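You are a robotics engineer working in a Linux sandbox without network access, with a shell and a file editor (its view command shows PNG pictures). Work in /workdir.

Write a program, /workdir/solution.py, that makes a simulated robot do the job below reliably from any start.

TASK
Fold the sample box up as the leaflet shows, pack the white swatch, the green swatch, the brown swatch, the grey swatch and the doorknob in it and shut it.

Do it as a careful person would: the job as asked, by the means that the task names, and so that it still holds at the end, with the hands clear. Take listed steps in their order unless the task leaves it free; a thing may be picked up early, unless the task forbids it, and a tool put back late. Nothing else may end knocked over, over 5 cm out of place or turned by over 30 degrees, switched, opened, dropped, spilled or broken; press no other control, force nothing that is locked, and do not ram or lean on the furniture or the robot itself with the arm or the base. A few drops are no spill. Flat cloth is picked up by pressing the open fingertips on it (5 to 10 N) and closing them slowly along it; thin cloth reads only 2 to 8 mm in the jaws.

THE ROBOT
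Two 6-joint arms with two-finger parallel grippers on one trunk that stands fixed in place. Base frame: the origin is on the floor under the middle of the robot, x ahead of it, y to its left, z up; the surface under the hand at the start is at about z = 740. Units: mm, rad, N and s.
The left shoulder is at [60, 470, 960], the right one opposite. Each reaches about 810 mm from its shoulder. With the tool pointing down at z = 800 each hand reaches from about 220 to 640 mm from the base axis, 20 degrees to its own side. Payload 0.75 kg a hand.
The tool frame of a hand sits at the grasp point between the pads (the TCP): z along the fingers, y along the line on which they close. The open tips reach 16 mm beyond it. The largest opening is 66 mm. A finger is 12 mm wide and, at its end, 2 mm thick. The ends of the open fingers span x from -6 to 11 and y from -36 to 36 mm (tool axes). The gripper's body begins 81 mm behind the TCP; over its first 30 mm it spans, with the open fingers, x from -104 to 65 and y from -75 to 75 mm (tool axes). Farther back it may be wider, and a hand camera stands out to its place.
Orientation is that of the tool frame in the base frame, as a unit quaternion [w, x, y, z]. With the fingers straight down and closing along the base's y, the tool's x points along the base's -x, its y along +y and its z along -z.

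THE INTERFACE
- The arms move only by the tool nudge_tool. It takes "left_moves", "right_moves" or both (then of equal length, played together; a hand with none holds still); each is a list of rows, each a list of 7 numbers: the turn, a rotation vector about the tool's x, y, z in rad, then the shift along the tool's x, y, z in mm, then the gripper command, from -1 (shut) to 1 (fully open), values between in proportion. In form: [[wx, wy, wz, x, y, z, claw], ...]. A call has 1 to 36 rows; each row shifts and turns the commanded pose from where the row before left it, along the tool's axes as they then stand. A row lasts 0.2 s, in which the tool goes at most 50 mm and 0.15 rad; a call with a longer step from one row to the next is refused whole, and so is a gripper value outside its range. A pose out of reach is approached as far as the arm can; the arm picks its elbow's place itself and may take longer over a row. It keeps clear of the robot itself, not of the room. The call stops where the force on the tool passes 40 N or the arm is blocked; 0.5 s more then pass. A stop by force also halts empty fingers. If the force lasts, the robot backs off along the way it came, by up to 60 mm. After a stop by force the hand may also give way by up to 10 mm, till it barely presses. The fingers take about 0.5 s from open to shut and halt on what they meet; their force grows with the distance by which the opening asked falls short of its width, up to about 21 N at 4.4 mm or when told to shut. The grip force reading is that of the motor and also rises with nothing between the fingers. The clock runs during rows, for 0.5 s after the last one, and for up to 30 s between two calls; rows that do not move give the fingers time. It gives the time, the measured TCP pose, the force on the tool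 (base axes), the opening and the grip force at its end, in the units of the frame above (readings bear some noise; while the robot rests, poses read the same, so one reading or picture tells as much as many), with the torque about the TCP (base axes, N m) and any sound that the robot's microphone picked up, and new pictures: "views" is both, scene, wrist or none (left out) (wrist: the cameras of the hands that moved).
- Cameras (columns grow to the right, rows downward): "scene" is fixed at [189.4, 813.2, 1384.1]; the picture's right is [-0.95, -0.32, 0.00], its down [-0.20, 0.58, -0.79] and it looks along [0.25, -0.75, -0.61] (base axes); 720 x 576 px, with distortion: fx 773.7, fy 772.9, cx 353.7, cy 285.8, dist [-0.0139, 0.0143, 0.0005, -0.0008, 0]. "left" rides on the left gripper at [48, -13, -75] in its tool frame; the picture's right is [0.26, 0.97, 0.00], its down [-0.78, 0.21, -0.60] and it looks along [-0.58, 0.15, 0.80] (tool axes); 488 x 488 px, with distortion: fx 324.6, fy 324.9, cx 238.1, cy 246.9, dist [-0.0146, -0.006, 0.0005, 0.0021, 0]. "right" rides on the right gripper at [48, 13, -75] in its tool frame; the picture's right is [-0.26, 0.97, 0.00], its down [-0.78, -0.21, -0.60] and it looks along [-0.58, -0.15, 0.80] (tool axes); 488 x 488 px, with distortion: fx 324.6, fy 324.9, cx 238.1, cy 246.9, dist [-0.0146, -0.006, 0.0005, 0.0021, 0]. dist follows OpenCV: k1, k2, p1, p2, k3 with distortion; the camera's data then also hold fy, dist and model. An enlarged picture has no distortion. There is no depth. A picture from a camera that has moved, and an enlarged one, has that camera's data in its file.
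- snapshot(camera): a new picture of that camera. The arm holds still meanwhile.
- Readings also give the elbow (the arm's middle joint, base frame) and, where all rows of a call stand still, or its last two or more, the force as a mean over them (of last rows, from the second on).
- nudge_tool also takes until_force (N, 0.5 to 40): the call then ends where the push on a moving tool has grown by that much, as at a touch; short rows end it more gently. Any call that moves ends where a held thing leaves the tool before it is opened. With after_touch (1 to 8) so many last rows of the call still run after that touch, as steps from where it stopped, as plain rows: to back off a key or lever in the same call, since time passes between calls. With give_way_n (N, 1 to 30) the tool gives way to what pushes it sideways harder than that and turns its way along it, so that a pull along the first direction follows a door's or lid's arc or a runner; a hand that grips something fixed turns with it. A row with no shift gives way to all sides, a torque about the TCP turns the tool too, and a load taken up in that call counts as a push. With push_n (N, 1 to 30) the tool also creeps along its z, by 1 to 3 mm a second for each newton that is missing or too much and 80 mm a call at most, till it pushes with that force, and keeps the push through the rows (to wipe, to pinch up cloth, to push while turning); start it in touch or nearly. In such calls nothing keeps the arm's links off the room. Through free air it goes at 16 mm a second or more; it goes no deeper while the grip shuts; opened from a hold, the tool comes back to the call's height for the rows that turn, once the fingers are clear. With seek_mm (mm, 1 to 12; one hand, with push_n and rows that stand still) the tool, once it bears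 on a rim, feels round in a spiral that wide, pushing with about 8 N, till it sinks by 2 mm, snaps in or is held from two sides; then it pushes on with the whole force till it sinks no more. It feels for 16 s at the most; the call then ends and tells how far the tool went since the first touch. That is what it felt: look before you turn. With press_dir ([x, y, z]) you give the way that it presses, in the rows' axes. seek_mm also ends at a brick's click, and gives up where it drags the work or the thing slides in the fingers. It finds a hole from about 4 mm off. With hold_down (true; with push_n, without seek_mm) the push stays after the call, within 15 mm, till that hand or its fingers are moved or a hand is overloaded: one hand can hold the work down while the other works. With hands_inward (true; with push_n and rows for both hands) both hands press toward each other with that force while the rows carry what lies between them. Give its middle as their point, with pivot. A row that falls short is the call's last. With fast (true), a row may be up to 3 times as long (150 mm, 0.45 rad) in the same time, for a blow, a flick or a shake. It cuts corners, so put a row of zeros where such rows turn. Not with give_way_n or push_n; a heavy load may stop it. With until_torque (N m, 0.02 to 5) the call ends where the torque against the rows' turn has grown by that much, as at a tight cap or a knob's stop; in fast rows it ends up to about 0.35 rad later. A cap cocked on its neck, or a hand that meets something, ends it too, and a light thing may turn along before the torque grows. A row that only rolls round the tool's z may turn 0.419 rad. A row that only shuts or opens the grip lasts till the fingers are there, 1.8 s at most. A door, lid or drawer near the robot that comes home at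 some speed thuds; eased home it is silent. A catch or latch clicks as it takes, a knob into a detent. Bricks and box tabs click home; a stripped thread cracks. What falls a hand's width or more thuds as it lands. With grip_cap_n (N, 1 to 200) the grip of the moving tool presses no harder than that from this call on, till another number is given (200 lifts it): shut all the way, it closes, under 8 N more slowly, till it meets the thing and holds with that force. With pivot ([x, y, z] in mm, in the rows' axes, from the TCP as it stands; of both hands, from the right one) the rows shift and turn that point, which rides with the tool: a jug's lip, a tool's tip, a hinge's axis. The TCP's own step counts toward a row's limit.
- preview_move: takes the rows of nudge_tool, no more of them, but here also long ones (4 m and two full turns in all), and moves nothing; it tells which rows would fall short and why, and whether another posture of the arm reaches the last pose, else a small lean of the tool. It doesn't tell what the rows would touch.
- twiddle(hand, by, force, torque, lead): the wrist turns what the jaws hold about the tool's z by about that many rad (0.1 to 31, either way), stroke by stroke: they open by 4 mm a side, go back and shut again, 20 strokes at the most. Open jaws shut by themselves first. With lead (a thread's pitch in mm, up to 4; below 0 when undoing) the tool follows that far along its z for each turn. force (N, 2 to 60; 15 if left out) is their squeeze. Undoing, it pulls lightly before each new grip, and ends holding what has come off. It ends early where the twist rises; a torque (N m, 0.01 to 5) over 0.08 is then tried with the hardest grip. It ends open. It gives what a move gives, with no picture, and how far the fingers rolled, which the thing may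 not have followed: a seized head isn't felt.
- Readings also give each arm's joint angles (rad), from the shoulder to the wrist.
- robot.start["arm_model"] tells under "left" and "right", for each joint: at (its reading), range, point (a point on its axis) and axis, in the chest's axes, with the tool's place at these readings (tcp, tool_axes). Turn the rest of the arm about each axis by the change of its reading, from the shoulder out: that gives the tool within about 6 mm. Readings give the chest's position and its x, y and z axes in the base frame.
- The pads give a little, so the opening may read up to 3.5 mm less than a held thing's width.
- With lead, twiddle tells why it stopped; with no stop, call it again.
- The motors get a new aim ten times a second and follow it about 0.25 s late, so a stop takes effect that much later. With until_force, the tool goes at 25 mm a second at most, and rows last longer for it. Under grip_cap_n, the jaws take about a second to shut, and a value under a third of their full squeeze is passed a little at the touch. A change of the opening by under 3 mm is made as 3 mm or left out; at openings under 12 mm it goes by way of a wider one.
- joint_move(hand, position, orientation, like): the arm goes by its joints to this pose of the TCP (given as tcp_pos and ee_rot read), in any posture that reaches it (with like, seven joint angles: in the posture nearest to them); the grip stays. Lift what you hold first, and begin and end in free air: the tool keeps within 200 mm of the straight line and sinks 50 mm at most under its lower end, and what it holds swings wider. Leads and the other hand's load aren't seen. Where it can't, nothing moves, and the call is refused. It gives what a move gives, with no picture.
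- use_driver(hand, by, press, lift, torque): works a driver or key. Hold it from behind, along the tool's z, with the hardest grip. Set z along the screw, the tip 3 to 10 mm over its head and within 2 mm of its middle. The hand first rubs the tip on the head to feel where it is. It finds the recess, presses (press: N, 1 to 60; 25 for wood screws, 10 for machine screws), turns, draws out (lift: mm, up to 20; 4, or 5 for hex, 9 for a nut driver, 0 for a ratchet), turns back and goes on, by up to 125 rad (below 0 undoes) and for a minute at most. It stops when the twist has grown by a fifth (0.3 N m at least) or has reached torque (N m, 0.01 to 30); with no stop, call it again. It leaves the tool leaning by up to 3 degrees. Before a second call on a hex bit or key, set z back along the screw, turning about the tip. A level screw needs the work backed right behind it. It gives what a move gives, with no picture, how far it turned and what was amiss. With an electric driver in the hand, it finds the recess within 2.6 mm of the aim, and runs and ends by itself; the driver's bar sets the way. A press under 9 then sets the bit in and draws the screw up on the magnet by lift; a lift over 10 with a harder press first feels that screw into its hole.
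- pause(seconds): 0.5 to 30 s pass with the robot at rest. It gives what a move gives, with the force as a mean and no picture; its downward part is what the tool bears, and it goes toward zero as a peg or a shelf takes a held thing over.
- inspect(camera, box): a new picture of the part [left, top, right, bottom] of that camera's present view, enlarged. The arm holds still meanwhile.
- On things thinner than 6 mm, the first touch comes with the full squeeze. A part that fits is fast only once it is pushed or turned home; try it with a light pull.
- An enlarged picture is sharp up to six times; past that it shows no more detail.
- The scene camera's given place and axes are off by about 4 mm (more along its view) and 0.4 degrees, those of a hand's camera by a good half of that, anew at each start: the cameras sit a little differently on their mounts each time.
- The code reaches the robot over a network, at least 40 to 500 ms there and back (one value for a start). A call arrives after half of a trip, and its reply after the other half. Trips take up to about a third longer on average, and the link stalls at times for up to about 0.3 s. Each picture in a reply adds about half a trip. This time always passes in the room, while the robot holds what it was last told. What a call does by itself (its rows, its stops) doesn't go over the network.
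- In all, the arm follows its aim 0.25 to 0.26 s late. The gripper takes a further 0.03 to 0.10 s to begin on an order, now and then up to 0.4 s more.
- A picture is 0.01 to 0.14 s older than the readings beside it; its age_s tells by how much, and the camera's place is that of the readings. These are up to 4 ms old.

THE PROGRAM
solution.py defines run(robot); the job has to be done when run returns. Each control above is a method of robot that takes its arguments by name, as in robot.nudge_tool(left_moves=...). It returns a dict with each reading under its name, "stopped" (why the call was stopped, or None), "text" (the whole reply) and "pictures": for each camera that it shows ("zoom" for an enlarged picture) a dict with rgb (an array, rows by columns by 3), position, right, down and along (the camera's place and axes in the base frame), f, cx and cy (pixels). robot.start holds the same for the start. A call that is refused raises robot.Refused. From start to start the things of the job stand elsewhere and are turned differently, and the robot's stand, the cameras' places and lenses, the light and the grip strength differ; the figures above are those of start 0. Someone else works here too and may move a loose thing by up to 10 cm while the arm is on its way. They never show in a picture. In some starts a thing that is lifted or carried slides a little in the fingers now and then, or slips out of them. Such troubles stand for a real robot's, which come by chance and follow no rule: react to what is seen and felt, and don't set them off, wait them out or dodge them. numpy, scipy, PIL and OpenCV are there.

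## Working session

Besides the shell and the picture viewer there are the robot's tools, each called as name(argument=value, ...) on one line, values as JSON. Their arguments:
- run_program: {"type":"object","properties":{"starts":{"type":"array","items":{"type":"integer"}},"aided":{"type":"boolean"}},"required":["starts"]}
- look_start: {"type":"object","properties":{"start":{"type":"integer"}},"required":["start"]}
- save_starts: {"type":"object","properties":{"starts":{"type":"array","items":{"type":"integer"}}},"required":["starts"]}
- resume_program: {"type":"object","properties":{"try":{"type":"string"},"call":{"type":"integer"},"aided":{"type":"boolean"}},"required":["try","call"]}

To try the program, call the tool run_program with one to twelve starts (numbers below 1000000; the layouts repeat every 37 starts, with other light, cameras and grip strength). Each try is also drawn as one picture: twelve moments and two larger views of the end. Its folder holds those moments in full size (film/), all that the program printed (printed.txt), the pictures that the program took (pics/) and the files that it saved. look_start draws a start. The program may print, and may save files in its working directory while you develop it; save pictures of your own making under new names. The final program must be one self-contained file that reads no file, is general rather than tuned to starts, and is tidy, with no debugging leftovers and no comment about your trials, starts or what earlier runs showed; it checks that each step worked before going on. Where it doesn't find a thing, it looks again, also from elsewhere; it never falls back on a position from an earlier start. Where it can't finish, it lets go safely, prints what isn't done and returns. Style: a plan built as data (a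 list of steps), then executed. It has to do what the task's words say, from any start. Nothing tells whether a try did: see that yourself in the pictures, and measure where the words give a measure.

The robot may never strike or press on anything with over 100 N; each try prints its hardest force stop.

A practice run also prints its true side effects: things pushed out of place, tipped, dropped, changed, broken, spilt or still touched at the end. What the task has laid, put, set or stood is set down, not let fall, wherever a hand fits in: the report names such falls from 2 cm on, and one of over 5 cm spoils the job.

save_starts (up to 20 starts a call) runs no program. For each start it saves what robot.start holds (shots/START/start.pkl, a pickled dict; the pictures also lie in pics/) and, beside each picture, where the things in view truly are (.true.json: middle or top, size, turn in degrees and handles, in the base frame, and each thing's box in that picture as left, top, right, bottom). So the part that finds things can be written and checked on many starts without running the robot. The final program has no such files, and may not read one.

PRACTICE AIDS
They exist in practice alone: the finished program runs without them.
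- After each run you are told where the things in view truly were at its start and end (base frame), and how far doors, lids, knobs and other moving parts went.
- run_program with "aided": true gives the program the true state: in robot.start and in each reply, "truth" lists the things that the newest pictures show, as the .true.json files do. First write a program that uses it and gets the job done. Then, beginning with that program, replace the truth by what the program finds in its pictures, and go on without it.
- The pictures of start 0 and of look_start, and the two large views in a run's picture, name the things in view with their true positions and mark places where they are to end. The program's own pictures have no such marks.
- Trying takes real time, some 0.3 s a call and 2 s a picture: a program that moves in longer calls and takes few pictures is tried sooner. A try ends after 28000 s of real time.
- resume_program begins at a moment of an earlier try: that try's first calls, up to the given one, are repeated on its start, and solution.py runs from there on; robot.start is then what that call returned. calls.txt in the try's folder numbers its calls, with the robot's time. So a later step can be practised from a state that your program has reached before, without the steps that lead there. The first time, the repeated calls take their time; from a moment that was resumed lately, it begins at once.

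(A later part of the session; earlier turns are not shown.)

```bash
cd /workdir && cat dev5.py
```

```text
from dev4 import *
def ear3(s,h,n,holdspots,upto=155,wait=5,depth=18):
    side=PANELS[n][0]
    def path(k,ths):
        sx,lean=k; H=frames(s.B,{side:89})[side]@HINGE[n]; o=np.sign(H[2,0]); P=[]
        for th in ths:
            E=H@pose(rx(th*D)); p=tf(E,[o*(155.5-depth),42,0]); z=DOWN+unit((p-SHOULDER[h])*[1,1,0])*np.tan(lean*D); z=z-E[:3,2]*(z@E[:3,2])
            P.append(tip(aim(z,E[:3,1]*sx),p))
        return P
    ths=np.linspace(s.ang[n],upto,10)
    _,m,A,k=s.best(h,[(l*.1,[path((sx,l),ths)[0]@pose(p=[0,0,-60])]+path((sx,l),ths),(sx,l)) for sx in(1,-1) for l in(0,12,24)],s.claim[OTHER[h]],30); print('ear',n,m,k)
    if s.claim[OTHER[h]] is None: s.hold(OTHER[h],holdspots,np.vstack([A,s.body(h)]),16)
    s.travel(grip=.3,views='wrist',**{h:up(path(k,ths)[0],60)}); s.sync(); P=path(k,ths)
    s.move(step=15,free=True,**{h:P[0]}); s.move(hold=2,opt=dict(grip_cap_n=200),**{h:W(None,-1,rows=3)}); s.rep(' pinched',h)
    s.move(step=10,**{h:P[1:]}); s.rep(' turned',h); s.take(s.robot.pause(seconds=wait))
    back=path(k,np.linspace(upto,92,5))
    s.move(step=12,views='wrist',**{h:back[1:]+[W(None,-.3,rows=3),W(up(back[-1],55),step=25)]}); s.sync(); s.rep(' set')
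def raise2(s,h='right',n='near wing',upto=90):
    def path(sx,rel):
        P=[]
        for b in np.linspace(0,upto,9):
            F=frames(s.B,{**s.ang,'back':b,n:90}); L=F['lid'][:3,:3]; z=-(L[:,2]*np.cos(rel*D)-L[:,1]*np.sin(rel*D))
            P.append(tip(aim(z,np.cross(L[:,0],z)*sx),tf(F[n],[np.sign(HINGE[n][0,1])*(102+22),-235,1.5])))
        return [P[0]@pose(p=[0,0,-50])]+P
    _,m,A,k=s.best(h,[(abs(rel-45)*.1,path(sx,rel),(sx,rel)) for sx in(1,-1) for rel in (35,40,45,50,55)],None,20); print('raise',m,k)
    if s.claim[OTHER[h]] is None: s.hold(OTHER[h],[(0,20),(0,40),(30,40),(0,55)],np.vstack([A,s.body(h)]),15)
    s.travel(grip=-.3,views='wrist',**{h:path(*k)[0]}); s.sync(); P=path(*k)[1:]
    s.move(step=15,free=True,**{h:P[0]}); s.move(hold=2,opt=dict(grip_cap_n=200),**{h:W(None,-1,rows=3)}); s.rep(' pinched',h)
    for Q in (P[1:2],P[2:3],P[3:5],P[5:7],P[7:]): s.move(step=14,views='scene',**{h:Q}); s.rep(' turned',h)
    s.take(s.robot.pause(seconds=5))
    s.move(step=14,views='both',**{h:[P[-2],P[-3],P[-4],W(None,-.3,rows=3),W(P[-4]@pose(p=[0,0,-60]),step=25)]}); s.sync(); s.rep(' set')
    s.free(OTHER[h]); s.rep('free')
def raise3(s,h='right',n='near wing',upto=62):
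    def path(sx,rel):
        P=[]
        for b in np.linspace(0,upto,7):
            F=frames(s.B,{**s.ang,'back':b,n:90}); L=F['lid'][:3,:3]; r=(rel+b*.2)*D; z=-(L[:,2]*np.cos(r)-L[:,1]*np.sin(r))
            P.append(tip(aim(z,np.cross(L[:,0],z)*sx),tf(F[n],[np.sign(HINGE[n][0,1])*(102+24),-235,1.5])))
        return [P[0]@pose(p=[0,0,-50])]+P
    _,m,A,k=s.best(h,[(abs(rel-45)*.1,path(sx,rel),(sx,rel)) for sx in(1,-1) for rel in (35,40,45,50,55)],None,20); print('raise',m,k)
    s.travel(grip=-.3,views='wrist',**{h:path(*k)[0]}); s.sync(); P=path(*k)[1:]
    s.move(step=15,free=True,**{h:P[0]}); s.move(hold=2,opt=dict(grip_cap_n=200),**{h:W(None,-1,rows=3)}); s.rep(' pinched',h)
    s.move(step=14,views='both',**{h:P[1:]}); s.rep(' turned',h)
    s.take(s.robot.pause(seconds=5))
    s.move(step=14,views='both',**{h:[P[-2],P[-3],P[-4],W(None,-.3,rows=3),W(P[-4]@pose(p=[0,0,-70]),step=25)]}); s.sync(); s.rep(' set')
def shut2(s,h='right',a=100):
    keys=[(s.ang['back'],0,85,25),(s.ang['back'],0,85,3),(50,0,80,3),(70,0,75,3),(90,0,70,3),(90,15,65,3),(90,30,60,3),(90,42,50,3),(90,55,45,3),(90,68,40,3),(90,76,35,3),(90,83,30,3),(90,90,30,3)]
    path=lambda sx:[lid_pose(s,B,L,a+(30 if B<60 else 0),lean,sx,off) for B,L,lean,off in keys]
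    _,m,A,sx=s.best(h,[(0,path(sx),sx) for sx in(1,-1)],None,0); print('shut',m,sx); P=path(sx); g=OTHER[h]
    s.travel(grip=-1,**{h:pose(P[0][:3,:3],P[0][:3,3]-s.B[:3,1]*80+[0,0,120])}); s.move(**{h:[pose(P[0][:3,:3],P[0][:3,3]-s.B[:3,1]*80),P[0]]},free=True)
    for T,k in list(zip(P,keys))[1:]:
        if k[1]==15: s.take(s.robot.pause(seconds=5)); s.leave(g,75); s.travel(**{g:[s.B@tip(aim([0,-.7,-.7],[0,-sx,sx]),[0,190,110]) for sx in(1,-1)][0]}); s.rep('holder gone')
        s.move(step=12,views='both',**{h:T}); s.rep(str(k),h)
    s.press(h,DOWN*12); s.rep('pressed',h); s.take(s.robot.pause(seconds=5)); s.leave(h,80,views='both'); s.rep('left'); s.take(s.robot.pause(seconds=5)); s.rep('later')
def hold_front(s,g='left'):
    Ts=[s.B@tip(aim([0,-.7,-.7],[0,-sx,sx]),[0,88,57.5]) for sx in(1,-1)]
    _,m,A,T=s.best(g,[(0,[up(T,40),T],T) for T in Ts],None,0); print('holder',m); s.claim[g]=A
    s.travel(grip=-1,**{g:up(T,50)}); s.land(g,T,18); s.rep('held',g)
def raise4(s,h='right',n='near wing',upto=92):
    s.free('left'); s.sync(); hold_front(s)
    def path(sx,rel):
        P=[]
        for b in np.linspace(0,upto,9):
            F=frames(s.B,{**s.ang,'back':b,n:90}); L=F['lid'][:3,:3]; r=(rel+b*.12)*D; z=-(L[:,2]*np.cos(r)-L[:,1]*np.sin(r))
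            P.append(tip(aim(z,np.cross(L[:,0],z)*sx),tf(F[n],[np.sign(HINGE[n][0,1])*(102+24),-235,1.5])))
        return [P[0]@pose(p=[0,0,-50])]+P
    _,m,A,k=s.best(h,[(abs(rel-45)*.1,path(sx,rel),(sx,rel)) for sx in(1,-1) for rel in (35,40,45)],s.claim['left'],20); print('raise',m,k)
    s.travel(grip=-.3,views='wrist',**{h:path(*k)[0]}); s.sync(); P=path(*k)[1:]
    s.move(step=15,free=True,**{h:P[0]}); s.move(hold=2,opt=dict(grip_cap_n=200),**{h:W(None,-1,rows=3)}); s.rep(' pinched',h)
    s.move(step=14,views='both',**{h:P[1:]}); s.rep(' turned',h)
    s.take(s.robot.pause(seconds=5))
    s.move(step=14,views='both',**{h:[P[-2],P[-3],P[-4],P[-5],W(None,-.3,rows=3),W(P[-5]@pose(p=[0,0,-70]),step=25)]}); s.sync(); s.rep(' set')
def shut3(s,h='right',a=100):
    keys=[(s.ang['back'],0,75,25),(s.ang['back'],0,75,3),(55,0,75,3),(72,0,75,3),(90,0,70,3),(90,15,65,3),(90,30,60,3),(90,42,50,3),(90,55,45,3),(90,68,40,3),(90,76,35,3),(90,83,30,3),(90,90,30,3)]
    path=lambda sx:[lid_pose(s,B,L,a+(40 if B<60 else 0),lean,sx,off) for B,L,lean,off in keys]
    _,m,A,sx=s.best(h,[(0,path(sx),sx) for sx in(1,-1)],None,0); print('shut',m,sx); P=path(sx); g=OTHER[h]; assert m[1]>10
    s.travel(grip=-1,**{h:pose(P[0][:3,:3],P[0][:3,3]-s.B[:3,1]*80+[0,0,120])}); s.move(**{h:[pose(P[0][:3,:3],P[0][:3,3]-s.B[:3,1]*80),P[0]]},free=True)
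    for T,k in list(zip(P,keys))[1:]:
        if k[1]==55: s.leave(g,15); s.move(**{g:s.arm[g].goal()@pose(p=[0,0,-60])}); s.rep('holder gone')
        s.move(step=12,views='both',**{h:T}); s.rep(str(k),h)
    s.press(h,DOWN*12); s.rep('pressed',h); s.take(s.robot.pause(seconds=5)); s.leave(h,80,views='both'); s.rep('left'); s.take(s.robot.pause(seconds=5)); s.rep('later')
def shut4(s,h='right',a=100):
    keys=[(s.ang['back'],0,75,25),(s.ang['back'],0,75,3),(55,0,75,3),(72,0,75,3),(90,0,70,3),(90,15,65,3),(90,30,60,3),(90,42,50,3),(90,55,45,3),(90,68,40,3),(90,76,35,3)]
    path=lambda sx:[lid_pose(s,B,L,a+(40 if B<60 else 0),lean,sx,off) for B,L,lean,off in keys]
    _,m,A,sx=s.best(h,[(0,path(sx),sx) for sx in(1,-1)],None,0); print('shut',m,sx); P=path(sx); g=OTHER[h]; assert m[1]>10; s.sx=sx
    s.travel(grip=-1,**{h:pose(P[0][:3,:3],P[0][:3,3]-s.B[:3,1]*80+[0,0,120])}); s.move(**{h:[pose(P[0][:3,:3],P[0][:3,3]-s.B[:3,1]*80),P[0]]},free=True)
    s.move(step=12,**{h:P[1:9]}); s.rep('55',h); s.leave(g,15); s.move(**{g:s.arm[g].goal()@pose(p=[0,0,-50])},views='wrist'); s.sync(); s.rep('holder gone')
    s.move(step=8,views='both',**{h:path(sx)[9:]}); s.rep('76',h); s.sync()
def tuck_in(s,h='right'):
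    g=OTHER[h]; R=s.arm[g].goal()[:3,:3]; sx=np.sign(R[:,1]@s.B[:3,0]); s.press(h,DOWN*4); s.rep('press4',h)
    at=lambda v,z:s.B@tip(aim([0,-.85,-.5],[0,R[2,0]*-1,R[2,0]]),[0,v,z])
    s.move(free=True,step=10,**{g:at(105,66)})
    for v in (92,86,80,75): s.move(step=4,views='both',**{g:at(v,66)}); s.rep('push %d'%v,g)
    s.move(step=4,**{h:W(lid_pose(s,90,82,100,30,s.sx,3),None,DOWN*2)}); s.rep('82',h)
    s.move(step=10,views='both',**{g:at(125,85)}); s.rep('away',h)
    s.move(step=4,**{h:W(lid_pose(s,90,90,100,30,s.sx,3),None,DOWN*2)}); s.rep('90',h)
    s.press(h,DOWN*10); s.rep('pressed',h); s.take(s.robot.pause(seconds=1)); s.leave(h,80,views='both'); s.rep('left'); s.take(s.robot.pause(seconds=5)); s.rep('later')
def fork2(s,sx,x=0,zt=38):
    H=s.crease('front'); f=lambda y,z:H[:3,:3]@[0,y,z]
    def key(y,z,al,w,F=(0,0)): return W(s.jaws(H,al,0,sx,[x,y,z],w/2),G(w),f(*F))
    def arc(V,s1,s2,f):
        T=np.interp(V,[85,180],[3,65]); L=rx(90*D)@([0,51.2,0]+rx(T*D)@[0,6.8,0]+rx(V*D)@[0,s1,-1.5]); Tr=np.array([0,1.5,s2]); d=Tr-L
        return key(*Tr[1:],min(0,np.arctan2(d[2],d[1])/D),np.linalg.norm(d),f)
    p=rx(s.ang['front']*D)@[0,40,-17]; p[2]=max(p[2],6)
    return [[key(p[1]+35,p[2]+45,-52,66),key(p[1]+35,p[2]+15,-52,66),key(*p[1:],-52,66)],[key(*(rx(62*D)@[0,zt,-1.5])[1:],-55,66,(-3,1)),key(*(rx(80*D)@[0,zt,-1.5])[1:],-58,66,(-6,0)),key(1,zt,-58,66,(-8,0))],
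            [arc(75,28,zt,(-8,0))],[arc(95,30,zt-2,(-7,-4))],[arc(115,32,32,(-6,-7))],[arc(130,33,28,(-4,-9))],[arc(145,35,23,(-2,-9))],[arc(160,37,19,(0,-7))],[arc(178,40,14,(0,-4))]]
def roll5(s,h='left'):
    _,m,A,sx=s.best(h,[(0,[w.T for p in fork2(s,sx) for w in p],sx) for sx in(1,-1)],s.claim[OTHER[h]],50); print('fork',m,sx)
    s.travel(grip=1,views='wrist',**{h:up(fork2(s,sx)[0][0].T,20)}); s.sync(); s.P=fork2(s,sx)
    for p in s.P: s.move(step=7,views='both',opt=dict(grip_cap_n=200),**{h:p}); s.rep(' fork %s'%tf(inv(s.B)@p[-1].T,[0,0,15.5]).round(),h)
    s.move(hold=3,views='both',**{h:W(None,-1,rows=3)}); s.rep(' squeezed',h); s.take(s.robot.pause(seconds=3)); s.rep(' held')
    s.press(h,DOWN*15,views='both'); s.rep(' pulled',h); s.take(s.robot.pause(seconds=3)); s.rep(' held')
def roll6(s,h='left'):
    s.move(**{h:[W(up(s.arm[h].true(),25),None),W(None,1,rows=3)]},views='wrist'); s.sync(); s.rep('up',h); H=s.crease('front')
    def arc(F,V,s1,s2,f):
        T=np.interp(V,[85,180],[3,65]); L=rx(F*D)@([0,51.2,0]+rx(T*D)@[0,6.8,0]+rx(V*D)@[0,s1,-1.5]); Tr=rx(F*D)@[0,s2,-1.5]; d=Tr-L
        return W(s.jaws(H,min(0,np.arctan2(d[2],d[1])/D),0,-1,Tr,np.linalg.norm(d)/2),G(np.linalg.norm(d)),H[:3,:3]@[0,*f])
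    s.move(**{h:[W(s.jaws(H,-52,0,-1,[0,60,80],33),1),W(s.jaws(H,-52,0,-1,[0,60,30],33),1),W(s.jaws(H,-52,0,-1,[0,12,30],33),1)]},step=12); s.rep('in',h)
    for k in ((85,80,30,34,(-3,0)),(86,95,30,34,(-3,-2)),(87,105,32,32,(-3,-4)),(88,115,32,30,(-3,-5)),(90,125,33,28,(-3,-6))):
        s.move(step=6,views='wrist',opt=dict(grip_cap_n=200),**{h:arc(*k)}); s.rep(str(k[:2]),h)
def shut5(s,h='right',a=100):
    keys=[(s.ang['back'],0,75,25),(s.ang['back'],0,75,3),(55,0,75,3),(72,0,75,3),(90,0,70,3),(90,15,65,3),(90,30,60,3),(90,42,50,3),(90,50,45,3),(90,68,40,3)]
    path=lambda sx:[lid_pose(s,B,L,a+(40 if B<60 else 0),lean,sx,off) for B,L,lean,off in keys]
    _,m,A,sx=s.best(h,[(0,path(sx),sx) for sx in(1,-1)],None,0); print('shut',m,sx); P=path(sx); g=OTHER[h]; assert m[1]>10; s.sx=sx
    s.travel(grip=-1,**{h:pose(P[0][:3,:3],P[0][:3,3]-s.B[:3,1]*80+[0,0,120])}); s.move(**{h:[pose(P[0][:3,:3],P[0][:3,3]-s.B[:3,1]*80),P[0]]},free=True)
    s.move(step=12,**{h:P[1:9]}); s.rep('50',h); s.leave(g,15); s.move(**{g:s.arm[g].goal()@pose(p=[0,0,-50])},views='wrist'); s.sync(); s.rep('holder gone')
    s.move(step=8,views='both',**{h:path(sx)[9:]}); s.rep('68',h); s.sync()
def tuck2(s,h='right'):
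    g=OTHER[h]; R=s.arm[g].goal()[:3,:3]
    at=lambda v,z:s.B@tip(aim([0,-.85,-.5],[0,R[2,0]*-1,R[2,0]]),[0,v,z])
    s.move(free=True,step=10,**{g:at(115,92)})
    s.move(step=4,views='both',**{g:at(72,88)}); s.rep('push',g)
    for L,v,z in ((72,72,78),(76,73,70),(80,74,66)):
        s.move(step=4,**{h:W(lid_pose(s,90,L,100,38,s.sx,3),None,DOWN*1)}); s.rep('L%d'%L,h)
        s.move(step=4,views='both',**{g:at(v,z)}); s.rep(' push',g)
    s.move(step=4,**{h:W(lid_pose(s,90,82,100,34,s.sx,3),None,DOWN*2)}); s.rep('82',h)
    s.move(step=10,views='both',**{g:at(125,85)}); s.rep('away',h); s.sync()
    s.move(step=4,**{h:W(lid_pose(s,90,90,100,30,s.sx,3),None,DOWN*2)}); s.rep('90',h)
    s.press(h,DOWN*10); s.rep('pressed',h); s.take(s.robot.pause(seconds=10)); s.rep('held',h); s.leave(h,80,views='both'); s.rep('left'); s.take(s.robot.pause(seconds=10)); s.rep('later')
def span(s,lo,hi,sx,F=(0,0),extra=0):
    """tips at lo (smaller v) and hi in the box's v-z plane"""
    lo,hi=np.array(lo,float),np.array(hi,float); w=np.linalg.norm(hi-lo); c=np.r_[0,(hi-lo)/w]; z=np.array([0,c[2],-c[1]])
    return W(s.B@tip(aim(z,[sx,0,0]),np.r_[0,(lo+hi)/2]),G(w+extra),s.B[:3,:3]@[0,*F])
def on(n,ang,d,off=1.5):
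    return tf(frames(np.eye(4),ang)[n]@HINGE[n],[0,d,-off])[1:]
def shut6(s,h='right'):
    keys=[(s.ang['back'],0,140,75,25,0),(s.ang['back'],0,140,75,1.5,0),(55,0,140,75,1.5,0),(72,0,110,75,1.5,0),(90,0,100,70,1.5,0),(90,15,100,65,1.5,0),(90,30,95,60,1.5,0),(90,46,85,45,1.5,0),(90,49,60,30,1.5,66),(90,54,56,32,1.5,66),(90,62,58,38,1.5,66)]
    def key(sx,B,L,a,lean,off,w):
        p=on('lid',{'back':B,'lid':L},a,off); return span(s,p-max(w,.01)*np.array([np.cos(lean*D),np.sin(lean*D)]),p,sx)
    path=lambda sx:[key(sx,*k) for k in keys]
    _,m,A,sx=s.best(h,[(0,[w.T for w in path(sx)],sx) for sx in(1,-1)],None,0); print('shut',m,sx); P=path(sx); g=OTHER[h]; assert m[1]>0; s.sx=sx; T=P[0].T
    s.travel(grip=-1,**{h:pose(T[:3,:3],T[:3,3]-s.B[:3,1]*80+[0,0,120])}); s.move(**{h:[pose(T[:3,:3],T[:3,3]-s.B[:3,1]*80),T]},free=True)
    s.move(step=12,**{h:P[1:8]}); s.rep('46',h); s.leave(g,15); s.move(**{g:s.arm[g].goal()@pose(p=[0,0,-50])},views='wrist'); s.sync(); s.rep('holder gone')
    s.move(step=8,views='both',**{h:path(sx)[8:]}); s.rep('62',h); s.sync()
def tuck3(s,h='left'):
    def key(sx,L,t,d,F=(0,0),extra=0):
        a={'back':90,'lid':L,'tuck':t}; return span(s,on('lid',a,147),on('tuck',a,d),sx,F,extra)
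    def home_(sx,L,F):
        p=on('lid',{'back':90,'lid':L},142); return span(s,p,p+66*np.array([np.cos(.45),-np.sin(.45)]),sx,F)
    def path(sx):
        k=key(sx,s.ang['lid'],s.ang['tuck'],30,extra=18)
        return [W(k.T@pose(p=[0,0,-50]),k.grip),key(sx,s.ang['lid'],s.ang['tuck'],30),key(sx,66,88,30,(-3,-1)),key(sx,69,106,30,(-6,-1)),key(sx,75,108,27,(-6,-1)),key(sx,80,103,20,(-6,-1)),home_(sx,83,(0,-2)),home_(sx,90,(0,-3))]
    _,m,A,sx=s.best(h,[(0,[w.T for w in path(sx)],sx) for sx in(1,-1)],s.body(OTHER[h]),40); print('tuck',m,sx); P=path(sx)
    s.move(**{h:up(s.arm[h].goal(),90)}); s.travel(grip=P[0].grip,views='both',**{h:P[0].T}); s.sync(); P=path(sx); s.rep('hover')
    for w in P[1:]: s.move(step=6,views='both',opt=dict(grip_cap_n=200),**{h:w}); s.rep(' %s'%tf(inv(s.B)@w.T,[0,0,15.5]).round(),h)
    s.press(h,DOWN*10); s.rep('pressed',h); g=OTHER[h]; s.move(**{g:s.arm[g].goal()@pose(p=[0,0,-70])}); s.take(s.robot.pause(seconds=6)); s.rep('held',h); s.leave(h,80,views='both'); s.rep('left'); s.take(s.robot.pause(seconds=15)); s.rep('later')
def shut7(s,h='right'):
    keys=[(s.ang['back'],0,140,75,25),(s.ang['back'],0,140,75,3),(55,0,140,75,3),(72,0,110,75,3),(90,0,100,70,3),(90,15,100,65,3),(90,30,100,60,3),(90,46,100,52,3),(90,64,100,48,3)]
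    path=lambda sx:[lid_pose(s,B,L,a,lean,sx,off) for B,L,a,lean,off in keys]
    _,m,A,sx=s.best(h,[(0,path(sx),sx) for sx in(1,-1)],None,0); print('shut',m,sx); P=path(sx); g=OTHER[h]; assert m[1]>10; s.sx=sx
    s.travel(grip=-1,**{h:pose(P[0][:3,:3],P[0][:3,3]-s.B[:3,1]*80+[0,0,120])}); s.move(**{h:[pose(P[0][:3,:3],P[0][:3,3]-s.B[:3,1]*80),P[0]]},free=True)
    s.move(step=12,**{h:P[1:]}); s.rep('64',h); s.leave(g,8); s.move(**{g:s.arm[g].goal()@pose(p=[0,0,-70])},views='both'); s.sync(); s.rep('holder gone')
def tuck4(s,h='left'):
    def key(sx,L,t,d,F=(0,0),extra=0):
        a={'back':90,'lid':L,'tuck':t}; return span(s,on('lid',a,145),on('tuck',a,d),sx,F,extra)
    def home_(sx,L,lean,F):
        p=on('lid',{'back':90,'lid':L},152); return span(s,p,p+34*np.array([np.cos(lean*D),-np.sin(lean*D)]),sx,F)
    def path(sx):
        k=key(sx,s.ang['lid'],s.ang['tuck'],30,extra=15)
        return [W(k.T@pose(p=[0,0,-50]),k.grip),key(sx,66,s.ang['tuck'],30),key(sx,67,88,30,(-3,-1)),key(sx,69,106,30,(-6,-1)),key(sx,75,106,27,(-5,-3)),key(sx,81,101,20,(-5,-4)),home_(sx,84,15,(0,-4)),home_(sx,90,2,(0,-4))]
    _,m,A,sx=s.best(h,[(0,[w.T for w in path(sx)],sx) for sx in(1,-1)],s.body(OTHER[h]),40); print('tuck',m,sx); P=path(sx); g=OTHER[h]
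    s.move(**{h:up(s.arm[h].goal(),70)}); s.travel(grip=P[0].grip,views='both',**{h:P[0].T}); s.sync(); P=path(sx); s.rep('hover')
    s.move(step=8,views='both',opt=dict(grip_cap_n=200),**{h:P[1]}); s.rep('forked',h)
    T=s.B@tip(aim([0,.8,-.6],[0,s.arm[g].goal()[2,0],s.arm[g].goal()[2,0]]),[0,-95,42]); back=pose(p=[0,0,-50])
    s.move(step=20,**{g:[s.arm[g].goal()@back,pose(T[:3,:3],T[:3,3]-s.B[:3,1]*60+[0,0,60]),pose(T[:3,:3],T[:3,3]-s.B[:3,1]*25),W(T,step=6)]}); s.rep('backstop',g)
    for w in P[2:]: s.move(step=6,views='both',**{h:w}); s.rep(' %s'%tf(inv(s.B)@w.T,[0,0,15.5]).round(),h)
    s.press(h,DOWN*10); s.rep('pressed',h); s.move(**{g:s.arm[g].goal()@pose(p=[0,0,-70])}); s.take(s.robot.pause(seconds=6)); s.rep('held',h); s.leave(h,80,views='both'); s.rep('left'); s.take(s.robot.pause(seconds=15)); s.rep('later')
```

```bash
cd /workdir && head -20 dev2.py | cut -c1-260; grep -n "def tip\|def W\|class W\|def press" -A4 rig.py | cut -c1-220; cat boxm.py | cut -c1-220 | head -30; ls runs | tail -30
```

```text
from dev import *
import dev
G=lambda w:float(np.clip(w/33-1,-1,1))
FLAP={'near side':(51,8.5),'far side':(51,8.5),'near wing':(42.5,11),'far wing':(42.5,11),'tuck':(42.7,11),'top':(53.5,6.5)}
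def angle(s,n): return s.ang.get(n,0)+(s.ang.get('inner',0) if n=='top' else 0)
def stroke(r,d,th0,th1,a0,amax):
    end=lambda th:(rx(th*D)@[0,r,-1.5]+[0,d,-1.5])[1:]
    h=max(0,(rx(-a0*D)@[0,*end(th0)])[2]); out=[]
    for th in np.linspace(th0,th1,max(2,int((th1-th0)/6)+1)):
        E=end(th); al=np.clip(np.arctan2(E[1],E[0])/D-np.arcsin(min(1,h/np.hypot(*E)))/D,a0,amax)
        _,y,z=rx(-al*D)@[0,*E]; out.append((al,y-z*np.tan(5*D),th))
    return out
def fold(s,h,n,spots,amax=46,betas=(0,6,-6,12,-12),goal=72):
    r,d=FLAP[n]; arm=s.arm[h]; crease=lambda:s.crease(n)@pose(p=[0,3.4*(n=='top'),0])
    def path(k):
        P=[s.jaws(crease(),a,k[1],k[2],[k[0],-d,1.5],-w/2) for a,w in((-2.6,66),(10,66),(20,66),(33,66),(amax,50),(amax,0))]
        return [up(P[0],50)]+P
    _,m,A,k=s.best(h,[(i*.3+abs(beta)*.5,path((x,beta,sx)),(x,beta,sx)) for i,x in enumerate(spots) for beta in betas for sx in(1,-1)],s.claim[OTHER[h]])
    x,beta,sx=k; P=path(k); s.travel(grip=1,views='wrist',**{h:P[0]}); s.sync(); P=path(k); H=crease()
    rad=(P[1][:3,3]-SHOULDER[h])*[1,1,0]; back=max(0,unit(rad)@H[:3,1])
17:class W:
18-    def __init__(s,T,grip=None,force=(0,0,0),step=None,rows=1): s.T,s.grip,s.force,s.step,s.rows=T,grip,np.array(force,float),step,rows
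19-class Arm:
20-    def __init__(s,h,r):
21-        s.h=h; s.x=np.zeros(21); s.grip=1.; s.play=np.array([.29,.79,.46,.14,.11,.31])*D; s.bias=np.zeros(6)
--
110:    def press(s,h,force,**kw):
111-        a=s.arm[h]; a.at=a.q.copy(); return s.move(**{h:W(None,None,force,rows=3)},**kw)
112-    def observe(s,h,p,k=-1,wide=False):
113-        a=s.arm[h]; f=fit_cam(p,a.cam(),flat(s.boxes[k]))
114-        if f is None or f['rms']>.5 or f['n']<40: print('bad view',h,f and (f['n'],f['rms'])); return None
--
152:def tip(R,p,off=(0,0,15.5)): return pose(R,np.asarray(p,float)-R@np.asarray(off,float))
from rig import *
def _m(poly,su,sv=1): return np.array(poly,float)*[su,sv]
def _sym(half): h=np.array(half,float); return np.vstack([h,h[::-1]*[-1,1]])
# name: parent, outward direction, hinge offset along it, outline in the flat blank
PANELS={'floor':(None,None,0,_sym([(106.5,91.5),(106.5,-91.5)])),
 'front':('floor',(0,1),91.5,_sym([(107.5,142.7),(107.5,91.5)])),
 'top':('front',(0,1),142.7,_sym([(103.8,149.5),(103.8,142.7)])),
 'inner':('top',(0,1),149.5,_sym([(42,199.6),(44,202.7),(74,202.7),(76,199.6),(100.8,199.6),(103.5,149.5)])),
 'back':('floor',(0,-1),91.5,_sym([(107.5,-91.5),(107.5,-142.6)])),
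 'lid':('back',(0,-1),142.6,_sym([(102,-142.6),(102,-315.3)])),
 'tuck':('lid',(0,-1),315.3,_sym([(96,-315.3),(85,-358)]))}
for n,su in (('near',-1),('far',1)):
    PANELS[n+' side']=('floor',(su,0),106.5,_m([(106.5,88.2),(157.5,88.2),(157.5,-88.2),(106.5,-88.2)],su))
    PANELS[n+' front ear']=(n+' side',(0,1),88.2,_m([(109.7,88.2),(109.7,149.3),(145.6,149.3),(155.5,129.5),(155.5,88.2)],su))
    PANELS[n+' back ear']=(n+' side',(0,-1),88.2,_m([(109.7,-88.2),(109.7,-147),(146,-147),(155.5,-127),(155.5,-88.2)],su))
    PANELS[n+' wing']=('lid',(su,0),102,_m([(102,-147),(110,-149.5),(122.7,-158.3),(135.3,-176.2),(144.5,-195),(144.5,-293),(102,-308)],su))
def hinge(n):
    """x along the crease, y out along the flat flap, z the inner face's normal"""
    _,d,o,_=PANELS[n]; y=np.array([*d,0.]); return pose(np.column_stack([np.cross(y,[0,0,1]),y,[0,0,1]]),y*o+[0,0,1.5])
HINGE={n:hinge(n) for n in PANELS if n!='floor'}
def frames(B,ang):
    F={'floor':B}
    for n,H in HINGE.items(): F[n]=F[PANELS[n][0]]@H@pose(rx(ang.get(n,0)*D))@inv(H)
    return F
TRUE={'right side':'near side','left side':'far side','right front ear':'near front ear','left front ear':'far front ear','right back ear':'near back ear','left back ear':'far back ear','front wall':'front','wall top':'t
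def truth(tr):
    T={t['name']:t for t in tr}; b=T['sample box']; a=(b['yaw']%360-180)*D; c=np.array(b['centre'][:2],float); ang={}; best=60
    for k,n in TRUE.items():
        t=T.get('sample box '+k)
        if t:
035_start0
036_start0
037_start0
038_start0
039_start0
040_start0
041_start0
042_start0
043_start0
044_start0
045_start0
046_start0
047_start0
048_start0
049_start0
050_start0
051_start0
052_start0
053_start0
054_start0
055_start0
056_start0
057_start0
058_start0
059_start0
060_start0
061_start0
062_start18
062_start27
062_start6
```

```bash
cd /workdir && for r in 040 044 045; do echo "== $r"; cat runs/${r}*/printed.txt | grep -v TEXT | cut -c1-190 | tail -42; done
```

```text
== 040
fork (29, 25, 57, 99) -1
 fork [ -0. 114.  37.] [  2. 113.  38.] w66 f[-6  3  4] box[399, 73, 741] y0 t0 I=1 T=57 F=34 fS=86 fBE=74 nFE=76 nS=74 nBE=75
 fork [ 0. 75. 67.] [-0. 75. 67.] w66 f[-6  9  2] box[399, 72, 741] y1 t0 T=54 I=1 fS=86 F=91 fBE=74 nFE=106 nS=74 nBE=75
 fork [-0. 78. 56.] [ 1. 75. 59.] w46 f[-1  7 -3] box[397, 69, 741] y2 t0 T=54 I=1 fS=86 F=91 nFE=106 nS=74 nBE=75
 fork [-0. 76. 53.] [-3. 75. 48.] w45 f[-3  5  5] box[397, 69, 741] y2 t0 T=68 I=2 F=89 fS=86 fBE=74 nFE=109 nS=79 nBE=75
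 braced w43 [ 93. -31.  12.] w44 f[ 4  1 17] box[397, 69, 741] y2 t0 T=69 I=3 F=89 fS=89 fBE=74 nFE=110 nS=79 nBE=75
== step 11 done, call 208
 alone [-5. 72. 47.] w45 f[-3  4  4] box[395, 64, 742] y3 t0 T=74 I=3 F=85 fS=86 nFE=105 fBE=74 nS=80 nBE=75
brace near side (20, 30, 39, 21) (-35, -20, 1, 6)
 braced w37 [-91. -30.   8.] w38 f[-6 -8 20] box[395, 62, 741] y3 t0 T=75 I=3 F=84 nS=89 nBE=75 nFE=89 fS=85 fBE=74
 both [ 2. 81. 47.] w45 f[-1  2  3] box[395, 62, 741] y3 t0 T=75 I=3 F=84 nS=89 nBE=75 nFE=89 fS=85 fBE=74
== step 12 done, call 216
 fork [ 8. 83. 44.] [ 3. 76. 43.] w45 f[-6  7  4] box[395, 62, 741] y3 t0 T=87 I=5 F=89 nS=89 nBE=75 fS=88
 fork [ 8. 83. 36.] [ 3. 75. 36.] w39 f[-4  4  7] box[395, 62, 741] y3 t0 T=97 I=12 F=89 nS=90 nBE=75 fS=91
 fork [ 8. 85. 30.] [ 3. 76. 31.] w36 f[-6  5  8] box[395, 62, 741] y3 t0 T=98 I=26 F=89 nS=90 nBE=75 fS=91
STOP stopped in row 3 (left hand): the held thing left the tool; the commanded pose is now the 
 fork [ 8. 88. 24.] [ 4. 80. 24.] w31 f[ 6 -9  0] box[395, 62, 741] y3 t0 T=98 I=45 F=89 nS=90 nBE=75 fS=91
STOP stopped in row 2 (left hand): the held thing left the tool; the commanded pose is now the 
 fork [ 8. 92. 20.] [10. 90. 23.] w21 f[ 3 -3  6] box[398, 70, 741] y1 t0 T=98 I=58 F=89 nS=90 nBE=75 fS=91
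 fork [ 8. 97. 16.] [10. 91. 24.] w18 f[ 3 -6 -5] box[398, 70, 742] y1 t0 T=96 I=64 F=89 nS=90 nBE=75 fS=91
 squeezed [11. 91. 26.] w18 f[-1  0 -5] box[399, 70, 743] y1 t1 T=96 I=64 F=89 nS=90 nBE=75 B=1 fS=91
 held box[399, 70, 743] y1 t1 T=95 I=65 F=89 nS=90 nBE=75 B=1 fS=91
== step 13 done, call 226
 set box[400, 78, 742] y1 t0 nBE=75 nS=86 I=36 T=61 F=50 fFE=78 nFE=84 fS=79
== step 14 done, call 227
== 044
 fork [ 8. 83. 44.] [ 3. 76. 43.] w45 f[-6  8  4] box[395, 62, 741] y3 t0 T=88 I=5 F=88 nS=89 nBE=75 nFE=90 fBE=74
 fork [ 8. 83. 36.] [ 3. 76. 36.] w41 f[-8  7  7] box[395, 62, 741] y3 t0 T=97 I=12 F=88 nS=90 nBE=75 nFE=90 fBE=74
 fork [ 8. 85. 30.] [ 3. 76. 30.] w36 f[-6  4 10] box[395, 62, 741] y3 t0 T=97 I=27 F=89 nS=90 nBE=75 nFE=90 fBE=74
STOP stopped in row 3 (left hand): the held thing left the tool; 
 fork [ 8. 88. 24.] [ 5. 80. 23.] w31 f[ 5 -7  1] box[395, 62, 741] y2 t0 T=97 I=48 F=88 nS=90 nBE=75 nFE=90 fBE=74
STOP stopped in row 4 (left hand): the held thing left the tool; 
upright [ 5. 80. 22.] w28 f[1 3 6] box[395, 62, 741] y2 t0 I=49 T=97 F=89 nS=90 nBE=75 fS=91 fBE=74
hold right (15, 28, 29, 14) [ -0.  -20.    5.9]
held [  2. -17.   7.] w0 f[-8 -8 29] box[395, 61, 741] y2 t0 I=50 T=97 F=90 fBE=74 nBE=75 fS=91 nS=90
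== step 13 done, call 232
down g5 [ 6. 79. 11.] w28 f[-4  7 11] box[395, 61, 741] y2 t0 I=56 F=90 T=98 fBE=74 nBE=75 fS=91 nS=90
squeeze g19 [ 6. 82. 11.] w23 f[ 4 -3 -8] box[395, 60, 741] y2 t0 I=65 F=89 T=95 fBE=74 nBE=75 fS=90 nS=90
lift g18 [ 6. 82. 12.] w22 f[  0   1 -13] box[395, 61, 742] y2 t0 I=67 F=89 T=94 fBE=74 nBE=75 fS=90 nS=90
out g19 [ 6. 83. 11.] w21 f[  4 -10  -4] box[395, 61, 741] y2 t0 I=73 F=89 T=90 fBE=74 nBE=75 fS=90 nS=90
out g15 [ 5. 87. 12.] w16 f[  2 -17  -3] box[394, 63, 741] y3 t0 I=93 F=89 T=77 fBE=74 nBE=75 fS=90 nS=90
out g21 [ 4. 93. 12.] w8 f[  3 -17  -5] box[393, 65, 741] y3 t0 I=110 F=90 T=70 fBE=74 nBE=75 fS=90 nS=89
dn g21 [ 5. 93. 11.] w8 f[-12  16  23] box[393, 65, 741] y3 t0 I=100 F=90 T=80 fBE=74 nBE=75 fS=90 nS=89
== step 14 done, call 244
 set box[393, 65, 741] y3 t0 T=80 I=99 F=90 nBE=75 fS=90 nS=89
== step 15 done, call 245
== 045
down g5 [ 6. 79. 11.] w28 f[-3  8 11] box[395, 61, 741] y2 t0 I=56 F=90 T=98 fBE=74 nBE=75 fS=91 nS=90
squeeze g19 [ 6. 82. 11.] w23 f[ 4 -4 -8] box[395, 60, 741] y2 t0 I=65 F=89 T=95 fBE=74 nBE=75 fS=90 nS=90
lift g18 [ 6. 82. 12.] w22 f[ -1   0 -14] box[395, 61, 742] y2 t0 I=67 F=89 T=94 fBE=74 nBE=75 fS=90 nS=90
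out g18 [ 6. 83. 11.] w21 f[ 1 -7 -5] box[395, 61, 741] y2 t0 I=74 F=89 T=89 fBE=74 nBE=75 fS=90 nS=90
out g12 [ 5. 88. 11.] w15 f[  4 -16  -4] box[394, 62, 741] y3 t0 I=96 F=89 T=75 fBE=74 nBE=75 fS=90 nS=90
out g18 [ 4. 94. 12.] w8 f[  4 -17 -11] box[393, 66, 741] y3 t0 I=110 F=90 T=70 fBE=74 nBE=75 fS=90 nS=89
dn g18 [ 5. 93. 10.] w8 f[-11  16  21] box[393, 66, 741] y2 t0 I=100 F=90 T=80 fBE=74 nBE=75 fS=90 nS=89
== step 14 done, call 244
 set box[393, 65, 741] y2 t0 T=80 I=99 F=90 nBE=75 fS=90 nS=89
== step 15 done, call 245
top10 [-0. 88. 52.] w0 f[-2  3 10] box[393, 65, 741] y2 t0 T=80 I=99 F=90 nBE=75 fS=90 nS=89
top25 [-0. 88. 51.] w0 f[-2  1 20] box[393, 65, 741] y2 t0 T=89 I=90 F=89 fBE=74 nBE=75 fS=90 nS=89
left box[393, 65, 741] y2 t0 T=90 fBE=74 nBE=75 fS=90 nS=89 I=90 F=89
== step 16 done, call 253
```

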